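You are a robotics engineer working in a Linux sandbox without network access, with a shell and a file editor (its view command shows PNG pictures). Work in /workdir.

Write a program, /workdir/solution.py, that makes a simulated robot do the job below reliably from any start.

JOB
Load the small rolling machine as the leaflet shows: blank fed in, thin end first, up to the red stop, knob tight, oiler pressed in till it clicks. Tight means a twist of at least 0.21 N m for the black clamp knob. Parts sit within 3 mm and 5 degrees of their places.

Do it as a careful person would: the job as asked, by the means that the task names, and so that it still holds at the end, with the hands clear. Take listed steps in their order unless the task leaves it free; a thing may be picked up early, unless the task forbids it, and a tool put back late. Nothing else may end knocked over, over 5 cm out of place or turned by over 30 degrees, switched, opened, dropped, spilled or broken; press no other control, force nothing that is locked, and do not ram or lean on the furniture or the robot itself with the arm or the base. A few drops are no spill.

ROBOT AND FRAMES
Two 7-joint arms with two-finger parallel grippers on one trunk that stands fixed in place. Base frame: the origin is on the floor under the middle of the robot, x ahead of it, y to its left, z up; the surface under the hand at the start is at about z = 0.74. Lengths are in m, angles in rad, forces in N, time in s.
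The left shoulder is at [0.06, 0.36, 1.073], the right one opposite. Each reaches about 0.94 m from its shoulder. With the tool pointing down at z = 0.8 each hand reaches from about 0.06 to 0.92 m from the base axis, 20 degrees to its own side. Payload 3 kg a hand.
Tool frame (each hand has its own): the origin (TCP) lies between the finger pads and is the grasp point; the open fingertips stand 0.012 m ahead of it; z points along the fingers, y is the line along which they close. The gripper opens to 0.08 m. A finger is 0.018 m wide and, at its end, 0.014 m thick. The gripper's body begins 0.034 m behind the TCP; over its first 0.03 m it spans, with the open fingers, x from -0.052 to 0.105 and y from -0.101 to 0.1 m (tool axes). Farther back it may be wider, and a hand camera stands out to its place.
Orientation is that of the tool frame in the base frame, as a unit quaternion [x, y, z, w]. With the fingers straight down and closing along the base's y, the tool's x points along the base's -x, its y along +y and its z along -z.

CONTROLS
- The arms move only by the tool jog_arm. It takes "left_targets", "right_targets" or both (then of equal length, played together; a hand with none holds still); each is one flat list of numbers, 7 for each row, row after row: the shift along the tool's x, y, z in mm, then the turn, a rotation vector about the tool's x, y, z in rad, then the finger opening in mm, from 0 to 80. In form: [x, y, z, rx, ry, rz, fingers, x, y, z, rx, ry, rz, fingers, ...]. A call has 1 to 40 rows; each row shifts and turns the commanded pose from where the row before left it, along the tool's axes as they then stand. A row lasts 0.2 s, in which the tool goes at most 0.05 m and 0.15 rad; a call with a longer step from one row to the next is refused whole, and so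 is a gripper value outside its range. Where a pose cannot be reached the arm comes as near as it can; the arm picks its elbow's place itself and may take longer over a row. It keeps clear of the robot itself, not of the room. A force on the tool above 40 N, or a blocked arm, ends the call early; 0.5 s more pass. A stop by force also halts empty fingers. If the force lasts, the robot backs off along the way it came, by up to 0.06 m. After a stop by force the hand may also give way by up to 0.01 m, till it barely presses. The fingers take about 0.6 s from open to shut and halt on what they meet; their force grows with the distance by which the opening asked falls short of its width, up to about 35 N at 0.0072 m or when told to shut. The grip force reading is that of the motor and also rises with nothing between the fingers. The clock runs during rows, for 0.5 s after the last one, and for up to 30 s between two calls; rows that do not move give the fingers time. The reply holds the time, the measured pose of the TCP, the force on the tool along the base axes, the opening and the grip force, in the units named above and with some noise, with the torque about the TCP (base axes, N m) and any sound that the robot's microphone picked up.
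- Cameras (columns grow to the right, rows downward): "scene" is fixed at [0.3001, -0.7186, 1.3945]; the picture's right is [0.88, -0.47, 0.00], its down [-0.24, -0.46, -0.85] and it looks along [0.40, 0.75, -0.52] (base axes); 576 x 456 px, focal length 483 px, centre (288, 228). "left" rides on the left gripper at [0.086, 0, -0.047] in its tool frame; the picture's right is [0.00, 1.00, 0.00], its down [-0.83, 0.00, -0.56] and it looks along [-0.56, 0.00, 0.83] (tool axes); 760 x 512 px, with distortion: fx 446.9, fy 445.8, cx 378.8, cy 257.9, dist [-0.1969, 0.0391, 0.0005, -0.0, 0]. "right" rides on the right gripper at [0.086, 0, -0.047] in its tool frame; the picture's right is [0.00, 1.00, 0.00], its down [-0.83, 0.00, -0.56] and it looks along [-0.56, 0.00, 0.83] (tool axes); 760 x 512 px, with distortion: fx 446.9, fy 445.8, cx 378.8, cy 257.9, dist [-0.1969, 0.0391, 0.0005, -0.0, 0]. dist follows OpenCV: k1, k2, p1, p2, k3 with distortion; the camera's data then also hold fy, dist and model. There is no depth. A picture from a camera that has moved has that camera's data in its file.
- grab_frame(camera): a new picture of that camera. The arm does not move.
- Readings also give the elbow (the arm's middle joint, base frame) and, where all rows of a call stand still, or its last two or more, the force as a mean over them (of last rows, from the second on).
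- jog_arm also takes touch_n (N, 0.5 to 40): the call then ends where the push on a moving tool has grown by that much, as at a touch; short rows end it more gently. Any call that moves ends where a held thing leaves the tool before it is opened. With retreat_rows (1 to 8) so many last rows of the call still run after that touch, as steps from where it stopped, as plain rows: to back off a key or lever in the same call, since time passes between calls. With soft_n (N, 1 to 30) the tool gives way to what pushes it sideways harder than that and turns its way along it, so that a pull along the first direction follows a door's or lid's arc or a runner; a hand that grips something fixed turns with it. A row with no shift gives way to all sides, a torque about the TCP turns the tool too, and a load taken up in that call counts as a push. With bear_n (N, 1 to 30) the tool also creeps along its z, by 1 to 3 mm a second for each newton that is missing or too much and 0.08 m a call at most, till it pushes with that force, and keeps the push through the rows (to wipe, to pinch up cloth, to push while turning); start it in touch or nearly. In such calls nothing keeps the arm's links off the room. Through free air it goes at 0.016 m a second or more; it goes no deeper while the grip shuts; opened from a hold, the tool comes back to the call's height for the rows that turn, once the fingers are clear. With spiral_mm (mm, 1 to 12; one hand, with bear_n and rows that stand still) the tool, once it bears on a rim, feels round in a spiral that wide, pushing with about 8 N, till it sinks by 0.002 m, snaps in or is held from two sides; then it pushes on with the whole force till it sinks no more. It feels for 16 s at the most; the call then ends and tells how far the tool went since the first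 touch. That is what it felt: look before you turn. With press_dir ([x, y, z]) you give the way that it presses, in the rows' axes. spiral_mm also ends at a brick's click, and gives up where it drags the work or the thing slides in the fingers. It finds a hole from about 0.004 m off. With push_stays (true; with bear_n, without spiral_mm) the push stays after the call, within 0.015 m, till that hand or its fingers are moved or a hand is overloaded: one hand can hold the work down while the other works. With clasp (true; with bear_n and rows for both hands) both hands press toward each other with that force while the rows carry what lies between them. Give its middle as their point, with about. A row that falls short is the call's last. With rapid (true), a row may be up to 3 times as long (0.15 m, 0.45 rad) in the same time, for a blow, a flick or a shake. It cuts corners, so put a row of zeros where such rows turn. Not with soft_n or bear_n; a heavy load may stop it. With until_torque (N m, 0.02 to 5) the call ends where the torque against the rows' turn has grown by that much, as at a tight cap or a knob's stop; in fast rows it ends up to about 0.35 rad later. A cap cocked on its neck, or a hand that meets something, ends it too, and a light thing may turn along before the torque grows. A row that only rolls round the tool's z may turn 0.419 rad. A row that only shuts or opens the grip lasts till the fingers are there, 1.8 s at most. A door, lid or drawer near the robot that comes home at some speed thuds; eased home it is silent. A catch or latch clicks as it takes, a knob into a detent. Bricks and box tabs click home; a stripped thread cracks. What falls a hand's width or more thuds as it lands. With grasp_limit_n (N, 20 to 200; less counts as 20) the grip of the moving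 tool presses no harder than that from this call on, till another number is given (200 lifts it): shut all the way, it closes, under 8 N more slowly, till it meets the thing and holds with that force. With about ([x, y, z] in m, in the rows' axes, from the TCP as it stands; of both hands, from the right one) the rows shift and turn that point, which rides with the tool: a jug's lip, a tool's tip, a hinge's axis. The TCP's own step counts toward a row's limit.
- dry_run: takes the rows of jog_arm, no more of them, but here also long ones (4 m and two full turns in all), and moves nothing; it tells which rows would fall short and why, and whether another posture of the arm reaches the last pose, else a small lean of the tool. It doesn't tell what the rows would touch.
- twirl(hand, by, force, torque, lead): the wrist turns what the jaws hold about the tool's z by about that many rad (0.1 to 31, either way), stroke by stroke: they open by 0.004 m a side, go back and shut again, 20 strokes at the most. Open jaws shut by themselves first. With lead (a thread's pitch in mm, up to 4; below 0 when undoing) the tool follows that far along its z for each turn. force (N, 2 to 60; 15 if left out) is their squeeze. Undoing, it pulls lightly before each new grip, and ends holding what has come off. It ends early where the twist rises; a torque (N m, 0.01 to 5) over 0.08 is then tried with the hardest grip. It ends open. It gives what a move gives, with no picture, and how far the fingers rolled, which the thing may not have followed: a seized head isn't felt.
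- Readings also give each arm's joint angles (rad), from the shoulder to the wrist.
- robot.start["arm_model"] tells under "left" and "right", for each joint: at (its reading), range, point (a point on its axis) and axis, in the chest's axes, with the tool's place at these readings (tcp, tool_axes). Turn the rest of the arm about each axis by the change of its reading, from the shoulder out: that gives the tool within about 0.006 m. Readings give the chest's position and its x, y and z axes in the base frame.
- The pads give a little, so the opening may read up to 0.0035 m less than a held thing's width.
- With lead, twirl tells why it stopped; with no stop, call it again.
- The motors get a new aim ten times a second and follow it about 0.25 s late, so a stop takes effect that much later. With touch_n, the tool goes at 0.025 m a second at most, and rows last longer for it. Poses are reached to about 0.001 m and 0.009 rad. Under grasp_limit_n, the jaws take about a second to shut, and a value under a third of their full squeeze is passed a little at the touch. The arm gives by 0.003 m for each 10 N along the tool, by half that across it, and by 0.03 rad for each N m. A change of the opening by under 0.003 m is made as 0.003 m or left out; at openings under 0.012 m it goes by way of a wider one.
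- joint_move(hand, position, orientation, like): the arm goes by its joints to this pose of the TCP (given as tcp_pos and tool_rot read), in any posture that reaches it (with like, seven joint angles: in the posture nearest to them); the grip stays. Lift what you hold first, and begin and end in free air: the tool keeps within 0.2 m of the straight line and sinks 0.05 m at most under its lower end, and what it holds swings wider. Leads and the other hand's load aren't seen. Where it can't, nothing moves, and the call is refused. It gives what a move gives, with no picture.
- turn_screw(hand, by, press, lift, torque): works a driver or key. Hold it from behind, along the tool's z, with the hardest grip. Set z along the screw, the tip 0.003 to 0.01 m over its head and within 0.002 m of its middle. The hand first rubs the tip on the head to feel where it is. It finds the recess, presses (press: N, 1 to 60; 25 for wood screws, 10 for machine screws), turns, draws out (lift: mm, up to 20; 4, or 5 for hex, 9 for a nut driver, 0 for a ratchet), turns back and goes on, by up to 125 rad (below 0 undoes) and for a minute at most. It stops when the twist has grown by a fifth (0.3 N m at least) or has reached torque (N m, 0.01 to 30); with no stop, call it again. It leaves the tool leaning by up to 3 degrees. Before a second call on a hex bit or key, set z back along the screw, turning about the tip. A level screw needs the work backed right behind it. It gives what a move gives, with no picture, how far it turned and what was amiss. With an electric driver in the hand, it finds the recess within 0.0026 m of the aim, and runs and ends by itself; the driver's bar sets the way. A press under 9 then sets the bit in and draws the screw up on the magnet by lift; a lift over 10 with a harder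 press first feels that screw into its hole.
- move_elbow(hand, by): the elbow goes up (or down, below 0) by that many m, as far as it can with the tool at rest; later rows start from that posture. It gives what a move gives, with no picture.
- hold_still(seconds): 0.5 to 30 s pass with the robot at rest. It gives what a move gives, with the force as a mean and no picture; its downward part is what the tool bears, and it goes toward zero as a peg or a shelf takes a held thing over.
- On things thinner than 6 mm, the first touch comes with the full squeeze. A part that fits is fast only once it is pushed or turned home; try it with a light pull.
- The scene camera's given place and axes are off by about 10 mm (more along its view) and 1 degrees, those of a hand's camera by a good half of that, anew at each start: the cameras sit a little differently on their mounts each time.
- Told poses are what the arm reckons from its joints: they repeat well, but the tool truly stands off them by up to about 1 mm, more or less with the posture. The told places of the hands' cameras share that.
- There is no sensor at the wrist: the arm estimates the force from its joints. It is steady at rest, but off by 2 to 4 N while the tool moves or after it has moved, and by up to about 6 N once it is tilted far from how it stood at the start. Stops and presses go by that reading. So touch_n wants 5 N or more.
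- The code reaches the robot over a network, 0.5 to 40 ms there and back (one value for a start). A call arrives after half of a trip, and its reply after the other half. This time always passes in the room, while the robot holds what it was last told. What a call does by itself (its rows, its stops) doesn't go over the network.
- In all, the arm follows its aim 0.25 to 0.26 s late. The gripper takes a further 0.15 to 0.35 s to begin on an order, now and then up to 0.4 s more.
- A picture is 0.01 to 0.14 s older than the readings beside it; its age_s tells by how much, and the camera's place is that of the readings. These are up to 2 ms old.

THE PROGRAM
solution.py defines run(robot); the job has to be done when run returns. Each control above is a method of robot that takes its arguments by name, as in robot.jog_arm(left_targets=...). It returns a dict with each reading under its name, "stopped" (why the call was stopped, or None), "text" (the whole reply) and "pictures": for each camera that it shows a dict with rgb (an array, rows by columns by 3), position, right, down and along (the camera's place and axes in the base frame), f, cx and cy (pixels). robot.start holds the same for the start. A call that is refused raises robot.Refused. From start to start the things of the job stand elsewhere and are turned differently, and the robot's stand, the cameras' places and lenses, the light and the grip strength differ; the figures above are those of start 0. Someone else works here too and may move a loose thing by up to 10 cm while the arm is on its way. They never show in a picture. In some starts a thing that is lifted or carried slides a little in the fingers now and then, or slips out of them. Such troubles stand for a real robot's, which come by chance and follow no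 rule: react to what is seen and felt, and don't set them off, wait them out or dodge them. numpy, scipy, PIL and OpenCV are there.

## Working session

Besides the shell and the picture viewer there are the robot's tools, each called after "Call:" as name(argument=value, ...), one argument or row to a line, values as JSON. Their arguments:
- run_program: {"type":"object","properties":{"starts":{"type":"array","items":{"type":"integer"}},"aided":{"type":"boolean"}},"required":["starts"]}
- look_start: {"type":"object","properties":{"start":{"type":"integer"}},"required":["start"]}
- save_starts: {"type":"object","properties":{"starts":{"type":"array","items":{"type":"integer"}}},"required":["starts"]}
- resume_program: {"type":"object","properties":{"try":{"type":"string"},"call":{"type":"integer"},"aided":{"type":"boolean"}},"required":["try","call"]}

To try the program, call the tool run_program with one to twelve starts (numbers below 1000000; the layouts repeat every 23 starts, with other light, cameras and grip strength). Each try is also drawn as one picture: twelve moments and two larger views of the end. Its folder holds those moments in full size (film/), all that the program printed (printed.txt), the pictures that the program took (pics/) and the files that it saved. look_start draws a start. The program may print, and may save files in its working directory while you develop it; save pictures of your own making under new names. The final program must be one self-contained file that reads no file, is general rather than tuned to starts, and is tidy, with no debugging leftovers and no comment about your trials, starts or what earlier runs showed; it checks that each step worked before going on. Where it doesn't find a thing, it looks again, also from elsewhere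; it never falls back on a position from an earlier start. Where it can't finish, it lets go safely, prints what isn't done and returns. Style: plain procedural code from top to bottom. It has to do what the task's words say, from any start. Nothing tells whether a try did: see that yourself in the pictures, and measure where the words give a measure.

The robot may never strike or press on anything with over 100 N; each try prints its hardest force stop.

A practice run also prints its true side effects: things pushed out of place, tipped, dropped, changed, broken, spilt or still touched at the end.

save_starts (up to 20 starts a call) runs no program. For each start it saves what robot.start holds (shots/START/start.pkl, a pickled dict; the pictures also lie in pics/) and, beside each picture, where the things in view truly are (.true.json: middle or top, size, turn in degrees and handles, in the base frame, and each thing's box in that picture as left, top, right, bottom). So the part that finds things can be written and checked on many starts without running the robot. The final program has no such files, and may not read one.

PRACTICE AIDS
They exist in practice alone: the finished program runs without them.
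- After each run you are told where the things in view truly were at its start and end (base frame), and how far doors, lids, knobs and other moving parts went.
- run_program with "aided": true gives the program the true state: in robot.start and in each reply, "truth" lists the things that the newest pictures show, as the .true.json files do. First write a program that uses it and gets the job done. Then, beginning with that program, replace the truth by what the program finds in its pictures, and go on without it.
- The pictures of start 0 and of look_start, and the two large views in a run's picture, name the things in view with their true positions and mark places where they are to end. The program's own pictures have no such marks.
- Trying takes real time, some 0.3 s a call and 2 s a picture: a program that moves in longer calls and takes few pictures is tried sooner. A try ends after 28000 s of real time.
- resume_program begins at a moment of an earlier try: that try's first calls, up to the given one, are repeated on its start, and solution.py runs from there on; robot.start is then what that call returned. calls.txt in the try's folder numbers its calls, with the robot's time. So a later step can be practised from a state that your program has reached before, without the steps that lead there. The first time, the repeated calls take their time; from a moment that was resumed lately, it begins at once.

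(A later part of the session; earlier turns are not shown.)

```bash
cd /workdir && cat src/85_steps.py; cat dev/hook_log.py dev/hook_r.py dev/hook_v.py dev/hook_t.py
```

```text
# ---------------------------------------------------------------- the steps of the leaflet

# For each kind of part: the way in which it enters its place, how far, and how far short of it the jaws let go.
ENTRY = {"rest": (-EZ, 6, 0), "stop": (-EZ, 12, 0), "bush": (EY, 26, 8), "blank": (-EZ, 14, 0), "pusher": (-EZ, 76, 0),
         "knob": (-EZ, 8, 8), "oiler": (-EZ, 9, 0), "guard": (-EZ, 12, 0)}
TIP = 4.5                             # the degrees by which the guard is tipped as it enters
SIDEWAYS = sorted(product(range(-3, 4), repeat=2), key=lambda shifts: np.hypot(*shifts))[:37]


def machine_way(way):
    return SCENE["machine"][:3, :3] @ way


def drop_off(name):
    """Where the jaws let go of the part."""
    way, _, short = ENTRY[kind(name)]
    return frame(-machine_way(way * short + EY * FEED * (name == "blank"))) @ place_of(name)


def in_place(name):
    return max(np.array(apart(name, PARTS[name], place_of(name))) / (3.2, 5.0)) < 1 or name == "knob" and started(name)


def started(name):
    """Whether the part is in its place, or on the way into it."""
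    if name not in WAY_IN:
        return in_place(name)
    own, (first, last) = inv(place_of(name)) @ PARTS[name], WAY_IN[name]
    return np.hypot(*own[:2, 3]) < 3.5 and first < own[2, 3] < last and angle_between(own[:3, 2], EZ) < 6


def end_options(name, left_out=()):
    """The grasps with which the part can be brought into its place, and the knob turned there."""
    way, depth, short = ENTRY[kind(name)]
    end, before = drop_off(name), -machine_way(way) * (depth - short + 4)
    others = surroundings(name, *left_out)
    changes = {"bush": [frame(before)], "knob": spun(np.eye(4), end[:3, 3], (-50, 50)),
               "guard": [tipped(end, 0, 3, -4, TIP)]}.get(name, ())
    poses = spun(end, end[:3, 3], range(0, 60, 10) if name == "knob" else (0,))
    return options(name, poses, obstacle_map(others + [(model_of(name), end)]),
                   [(change, np.eye(4), obstacle_map(others)) for change in changes], (end[:3, 3] + before, height_map(others)))


def watch(name, views, changes=(np.eye(4),)):
    """Fits a part on the machine to close views, trying these changes of its pose; gives the machine as seen there."""
    machine = steadied(views)
    fit = fit_near(name, [machine @ inv(SCENE["machine"]) @ PARTS[name] @ change for change in changes], views)
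    log("   watch", name, "%.2f" % fit["merit"], p6(inv(machine @ PLACES[name]) @ nearest_twin(name, fit["pose"], place_of(name))))
    if fit["merit"] < SEEN:
        lose(name)
        raise Trouble(f"the {name} is not where it was left")
    PARTS[name] = SCENE["machine"] @ inv(machine) @ fit["pose"]
    return machine


def widest_stroke(hand, tool, centre):
    """The longest clockwise turn, up to 210 degrees, that the hand can make about the stud, as tool poses."""
    tools = spun(tool, centre, np.arange(720, 0, -7.5))
    tight = room_for(hand, tools, np.full(len(tools), 33.0), obstacle_map(surroundings("knob")))[0]
    runs = ndimage.label((strain(hand, tools) < 2.5) & np.isfinite(tight))[0]
    stroke = tools[runs == np.bincount(runs, minlength=2)[1:].argmax() + 1]
    return stroke[max(len(stroke) - 29, 0) // 2:][:29]


def start_thread(plan):
    """Sets the held knob on the stud and turns it, till a light pull shows that the thread has caught."""
    hand = plan["hand"]
    stroke = widest_stroke(hand, tool_for(hand, plan["end"]), plan["end"][:3, 3])[:21]
    if len(stroke) < 5:
        raise Trouble("the hand cannot turn the knob as it holds it")
    for u, v in SIDEWAYS[:5]:
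        goal = shift(u, v, 0) @ bring({**plan, "end": stroke[0] @ HELD[hand][1]}, -EZ, 0)
        move(hand, [tool_for(hand, raised(goal, 3))])
        stopped = feel(hand, tool_for(hand, raised(goal, -3)), 6, 1.5)
        log("   on stud", bool(stopped), p6(inv(goal) @ held_pose(hand)), reading(hand, "force"), len(stroke))
        follow(hand, spun(AIM[hand], goal[:3, 3], -7.5 * np.arange(1, len(stroke))), until_torque=0.5)
        low = tool_pose(hand)
        log("   turned", p6(inv(goal) @ held_pose(hand)), reading(hand, "force"))
        follow(hand, [low, raised(low, 2), raised(low, 4)], still=2)
        log("   pull", p6(inv(goal) @ held_pose(hand)), reading(hand, "force"))
        if tool_pose(hand)[2, 3] - low[2, 3] < 2.3:
            follow(hand, [low])
            return
    raise Trouble("the knob's thread does not catch")


def tipped(goal, x, y, z, tilt):
    """The change that tips the guard about its feet's near corners, and sets these so far off their slots' rims."""
    corner = frame(goal[:3, 3], SCENE["machine"][:3, :3]) @ shift(0, -28, 0)
    return corner @ shift(x, y, 12 + z) @ turn(EX, tilt) @ inv(corner)


def tip_in(hand, goal):
    """Sets the guard's feet into their slots corners first, and rights it against the slots' ends; gives the goal as found."""
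    def tool(*place):
        return tool_for(hand, tipped(goal, *place) @ goal)

    for x in (0, -1, 1, -2, 2, -0.5, 0.5, -1.5, 1.5, -3, 3):
        move(hand, line(AIM[hand], tool(x, 2.5, 2.5, TIP), 4, 0.03))
        feel(hand, tool(x, 2.5, -3, TIP), 6, 2.2)
        log("   tip", x, p6(inv(tool(x, 2.5, 0, TIP) @ HELD[hand][1]) @ held_pose(hand)), reading(hand, "force"))
        if tool_pose(hand)[2, 3] < tool(x, 2.5, -1.7, TIP)[2, 3]:
            follow(hand, [tool(x, y, -2.5, TIP) for y in (1, -0.5, -2, -3.5)]
                   + [tool(x, -3.5, -2.5, TIP * s) for s in (0.75, 0.5, 0.25, 0)])
            log("   level", p6(inv(goal) @ held_pose(hand)), reading(hand, "force"))
            follow(hand, [tool(x, -3, -4, 0), tool(x, -2, -5.5, 0), tool(x, -1, -7, 0)], touch_n=9)
            log("   righted", p6(inv(goal) @ held_pose(hand)), reading(hand, "force"))
            if short_of(hand, goal, -EZ) < 7:
                return frame(machine_way(EX) * x) @ goal
        move(hand, line(AIM[hand], raised(AIM[hand], 7), 3.6), still=1)
        look_at_load(hand)
    raise Trouble("the guard does not go into its slots")


def insert(plan):
    """Carries the held part to its opening and feels it in."""
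    hand, name = plan["hand"], plan["name"]
    way, depth, short = ENTRY[kind(name)]
    way, depth = machine_way(way), depth - short
    goal = bring(plan, way, depth)
    if name == "blank":
        feel(hand, tool_for(hand, goal), 6)
    elif name == "bush":
        feel(hand, tool_for(hand, find_opening(hand, goal, way, depth, 13, SIDEWAYS)), 12)
    elif name == "pusher":
        goal = find_opening(hand, goal, way, depth, 8, SIDEWAYS)
        feel(hand, tool_for(hand, raised(goal, 12)), 15, 4)
        push_home(hand, find_opening(hand, goal, way, 6, 3.5, [(0, 0)] * 5, 5), way, 10)
    elif name == "oiler":
        HEARD.clear()
        feel(hand, tool_for(hand, raised(find_opening(hand, goal, way, depth, 3.5, SIDEWAYS), -11)), 28, 1.5)
    elif name == "stop":
        push_home(hand, find_opening(hand, goal, way, depth, 6, SIDEWAYS), way, 10)
    elif name == "guard":
        push_home(hand, tip_in(hand, goal), way, 10)
    else:
        push_home(hand, find_opening(hand, goal, way, depth, 3.5, SIDEWAYS[:9], 3.5), way, 10)
    log("   left at", p6(inv(goal) @ held_pose(hand)), reading(hand, "force"))


def put_in(plan):
    """Leaves the held part in its place, or on the way into it, and sees that it stays there."""
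    hand, name = plan["hand"], plan["name"]
    start_thread(plan) if name == "knob" else insert(plan)
    view = let_go(hand, plan["release"])
    changes = [shift(0, 0, z) for z in ((0, -4, 4, 8) if name in WAY_IN else (0,))]
    watch(name, [view] if shows(view, name) else views_round(middle_of(name)), changes)


def still_to_go(name):
    """How far a part that enters along its own axis stands short of its place."""
    return abs((inv(place_of(name)) @ PARTS[name])[2, 3])


def get_behind(name, rear, way, changes):
    """Sets the shut fingers behind a part, after a look at it; gives the hand and its pose when the part is home."""
    short = still_to_go(name)
    cost, hand, tool = fingers_at(carry(place_of(name), [(0, 0, rear)]) - way * short, way, short, *obstacles_round(name))
    if np.isinf(cost):
        raise Trouble(f"the fingers cannot get at the {name}")
    home = frame(way * short) @ tool
    JAWS[hand] = 50.0
    travel(hand, hover(hand, frame(-way * 8) @ tool))
    view = snap(hand)
    if shows(view, name):
        home = watch(name, [view], changes) @ inv(SCENE["machine"]) @ home
    if not started(name):
        raise Trouble(f"the {name} does not lie as it should")
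    behind = frame(-way * (still_to_go(name) + 8)) @ home
    set_jaws(hand, 0)
    move(hand, line(AIM[hand], hover(hand, behind)))
    lower(hand, behind)
    return hand, home


def stand_back(hand, name, way, changes):
    """Draws the fingers back from a part that they have pushed, and sees whether it is home."""
    move(hand, line(AIM[hand], frame(-way * 12) @ tool_pose(hand), 4))
    rise(hand)
    JAWS[hand] = 50.0
    follow(hand, [], still=2)
    PARTS[name] = place_of(name)
    views = [snap(hand)]
    watch(name, views if shows(views[0], name) else views_round(middle_of(name)), changes)
    if still_to_go(name) > 1.8:
        raise Trouble(f"the {name} is not yet home")


def push_bush():
    way, changes = machine_way(EY), [shift(0, 0, z) for z in (0, -4, -8)]
    hand, home = get_behind("bush", -12, way, changes)
    stopped = feel(hand, frame(way * 7) @ home, 22)
    log("   bush pushed", stopped, p6(tool_pose(hand))[:3] - home[:3, 3], reading(hand, "force"))
    stand_back(hand, "bush", way, changes)


def feed_blank():
    way = machine_way(EY)
    changes = [shift(0, 0, z) @ turn(EX, flip) for flip in (0, 180) for z in (0, -4, 4, -8, 8, -14, 14, -20, 20)]
    hand, home = get_behind("blank", -150, way, changes)
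    stopped = feel(hand, frame(-way * 5) @ home, 14, 4)
    log("   blank pushed", stopped, p6(tool_pose(hand))[:3] - home[:3, 3], reading(hand, "force"))
    PARTS["blank"] = frame(way * ((tool_pose(hand)[:3, 3] - home[:3, 3]) @ way)) @ place_of("blank")
    if stopped:
        raise Trouble("the blank sticks")
    feel(hand, frame(way * 0.6) @ home, 8, 2.8)
    log("   blank home", p6(tool_pose(hand))[:3] - home[:3, 3], reading(hand, "force"))
    stand_back(hand, "blank", way, changes[:5])


def tighten_knob():
    """Turns the knob stroke by stroke, till it is down on the pusher and no longer follows the fingers."""
    centre, turns = carry(place_of("knob"), (0, 0, 20)), [turn(EZ, yaw) for yaw in (0, 15, 30, 45)]
    strokes = [(hand, widest_stroke(hand, frame(centre) @ DOWN @ turn(EY, lean), centre), abs(lean))
               for hand in JAWS for lean in (0, 10, -10, 20, -20, 30, -30)]
    hand, stroke, _ = max(strokes, key=lambda s: len(s[1]) - s[2] / 3)
    log("   strokes", hand, len(stroke), _)
    if len(stroke) < 5:
        raise Trouble("no hand can turn the knob")
    JAWS[hand] = 48.0
    travel(hand, hover(hand, stroke[0]))
    stroke = watch("knob", [snap(hand)], turns) @ inv(SCENE["machine"]) @ stroke
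    lower(hand, stroke[0])
    watch("knob", [snap(hand)], turns)
    idle = 0
    for _ in range(80):
        before = PARTS["knob"]
        rows = len(stroke) - 1 if still_to_go("knob") > 1.5 else 12 if len(stroke) > 12 and not idle else 4
        set_jaws(hand, 0)
        stopped = follow(hand, stroke[1:rows + 1], until_torque=0.4)
        log("   stroke", rows, bool(stopped), reading(hand, "force"), reading(hand, "torque"), width(hand), reading(hand, "grip_force"))
        set_jaws(hand, 48)
        reached = int(np.argmin([miss(pose, tool_pose(hand))[1] for pose in stroke]))
        move(hand, stroke[reached::-1], still=1)
        watch("knob", [snap(hand)], turns)
        idle = idle + 1 if still_to_go("knob") < 1.2 and apart("knob", PARTS["knob"], before)[1] < 10 else 0
        if idle == 2:
            mark_("tight")
            return rise(hand)
    raise Trouble("the knob does not get tight")


def clicked():
    return any(word in sound for sound in HEARD for word in ("snap", "click"))


def press_oiler():
    """Presses on the oiler's cap with the shut fingers, unless it has clicked already."""
    if not clicked():
        changes = [shift(0, 0, z) for z in (0, 3)]
        hand, home = get_behind("oiler", 46, -EZ, changes)
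        stopped = feel(hand, raised(home, -14), 31, 1.2)
        log("   oiler pressed", stopped, p6(tool_pose(hand))[:3] - home[:3, 3], reading(hand, "force"))
        stand_back(hand, "oiler", -EZ, changes)
    if not clicked():
        raise Trouble("the oiler has not clicked")


FINISH = {"bush": push_bush, "blank": feed_blank, "knob": tighten_knob, "oiler": press_oiler}


import pickle as _pk, time as _tm
np.set_printoptions(suppress=True, precision=2, linewidth=200)
_N = [0]
_make_view = make_view
def make_view(hand, picture, tool, opening):
    v = _make_view(hand, picture, tool, opening)
    v["n"] = _N[0]
    pic = dict(picture); pic["rgb"] = cv2.imencode(".png", np.asarray(picture["rgb"]))[1]
    _pk.dump(dict(hand=hand, picture=pic, tool=tool, opening=opening, TOLD=TOLD, MOUNT=MOUNT, SCENE=SCENE, PARTS=PARTS, HELD=HELD, BENCH_TINT=BENCH_TINT, JAWS=JAWS, SHOULDER=SHOULDER, LAST_SEEN=LAST_SEEN, AIM=AIM, DONE=DONE, t=LINK["reply"]["t"]), open("v%03d.pkl" % _N[0], "wb"))
    log("   [view %d %s]" % (_N[0], hand))
    _N[0] += 1
    return v


def log(*a):
    with open("log.txt", "a") as f:
        print("%6.1f #%d" % (LINK["reply"]["t"], len(_N) - 1), *a, file=f)


def p6(P):
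    return np.r_[P[:3, 3], np.degrees(rotvec(P))]


_order = order
def order(control, **k):
    r = _order(control, **k)
    _N.append(0)
    extra = [l for l in r["text"].split("\n") if not l.startswith(("t:", "left_", "right_", "chest", "left joints allow", "right joints allow", "stops so far"))]
    if extra: log("      ~", control, " | ".join(extra).replace("the force on the tool changed by as much as was asked; the commanded pose now lies on the row's line, as far along as the tool got", "TOUCH")[:400], [x for x in r if not x.startswith(("left_", "right_", "chest", "left joints", "right joints", "stopped in")) and x not in ("t", "text", "stopped", "pictures", "truth", "stops so far")])
    return r


_snap = snap
def snap(hand):
    r = LINK["robot"].grab_frame(camera=hand)
    _N.append(0)
    v = make_view(hand, r["pictures"][hand], tool_pose(hand), width(hand))
    if "truth" in r:
        T = r["truth"]
        _pk.dump(T, open("t%03d.pkl" % v["n"], "wb"))
    return v


def mark_(what):
    _pk.dump(dict(TOLD=TOLD, MOUNT=MOUNT, SCENE=SCENE, PARTS=PARTS, HELD=HELD, BENCH_TINT=BENCH_TINT, JAWS=JAWS, SHOULDER=SHOULDER, LAST_SEEN=LAST_SEEN, AIM=AIM, DONE=DONE), open("s%03d.pkl" % (len(_N) - 1), "wb"))
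    log("=====", what, "call", len(_N) - 1)


def restore(robot, f, call=0):
    d = _pk.load(open(f, "rb"))
    for k in ("TOLD", "MOUNT", "SCENE", "PARTS", "HELD", "BENCH_TINT", "JAWS", "SHOULDER", "AIM", "LAST_SEEN"):
        if k in d:
            globals()[k].clear(); globals()[k].update(d[k])
    DONE[:] = d.get("DONE", [])
    LINK.update(robot=robot, reply=robot.start)
    if not AIM:
        AIM.update({h: tool_pose(h) for h in JAWS})
    if not SHOULDER:
        SHOULDER.update(left=np.array([60, 360, 1073.]), right=np.array([60, -360, 1073.]))
    for h in HELD: JAWS[h] = 0.0
    _N.extend([0] * call)


def glob_(run, f):
    import glob
    return glob.glob("/workdir/runs/%s*/%s" % (run, f))[0]


def run(robot):
    run_, call = open("/workdir/dev/resume.txt").read().split()
    restore(robot, glob_(run_, "s%03d.pkl" % int(call)), int(call))
    load_machine()


def restore_view(robot, run_, call):
    import re
    d = glob_(run_, "log.txt")[:-8]
    n = [int(m[2]) for m in (re.match(r"\s*[\d.]+ #(\d+)\s+\[view (\d+)", l) for l in open(d + "/log.txt")) if m and int(m[1]) <= call][-1]
    restore(robot, d + "/v%03d.pkl" % n, call)
    AIM.update({h: tool_pose(h) for h in JAWS})


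def glob_(run, f):
    import glob
    return glob.glob("/workdir/runs/%s*/%s" % (run, f))[0]


_order2 = order
_TOR = {"rng": None, "left": None, "name": None, "count": {}}
import os as _os
_P, _WHO = open("/workdir/dev/torture.txt").read().split(None, 1)
def order(control, **k):
    if _TOR["rng"] is None:
        _TOR["rng"] = np.random.default_rng(int(_tm.time()))
    hands = [h for h in HELD if h + "_targets" in k]
    if not HELD:
        _TOR["name"] = None
    if not hands:
        return _order2(control, **k)
    h = hands[0]; name = HELD[h][0]; rng = _TOR["rng"]
    if _TOR["name"] != name:
        _TOR["name"] = name
        ok = rng.random() < float(_P) and _TOR["count"].get(name, 0) < 2 and (kind(name) in _WHO or "all" in _WHO)
        _TOR["left"] = int(rng.integers(3, 30)) if ok else 10 ** 6
    rows = np.reshape(k[h + "_targets"], (-1, 7)).copy()
    if _TOR["left"] >= len(rows):
        _TOR["left"] -= len(rows)
        return _order2(control, **k)
    r0 = _TOR["left"]; _TOR["left"] = 10 ** 6
    _TOR["count"][name] = _TOR["count"].get(name, 0) + 1
    rows = np.vstack([rows[:r0 + 3], np.zeros((3, 7))])[:min(r0 + 3, 40)]
    rows[r0:, 6] = width(h) + 8
    k = dict(k); k[h + "_targets"] = rows.ravel().tolist()
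    _order2(control, **k)
    r = dict(_order2("jog_arm", **{h + "_targets": [0.0] * 7}))
    r["stopped"] = "torture"; r["text"] = "left the tool"
    log("   TORTURE drop", name, p6(inv(SCENE["machine"]) @ held_pose(h))[:3])
    LINK["reply"] = r
    return r
```

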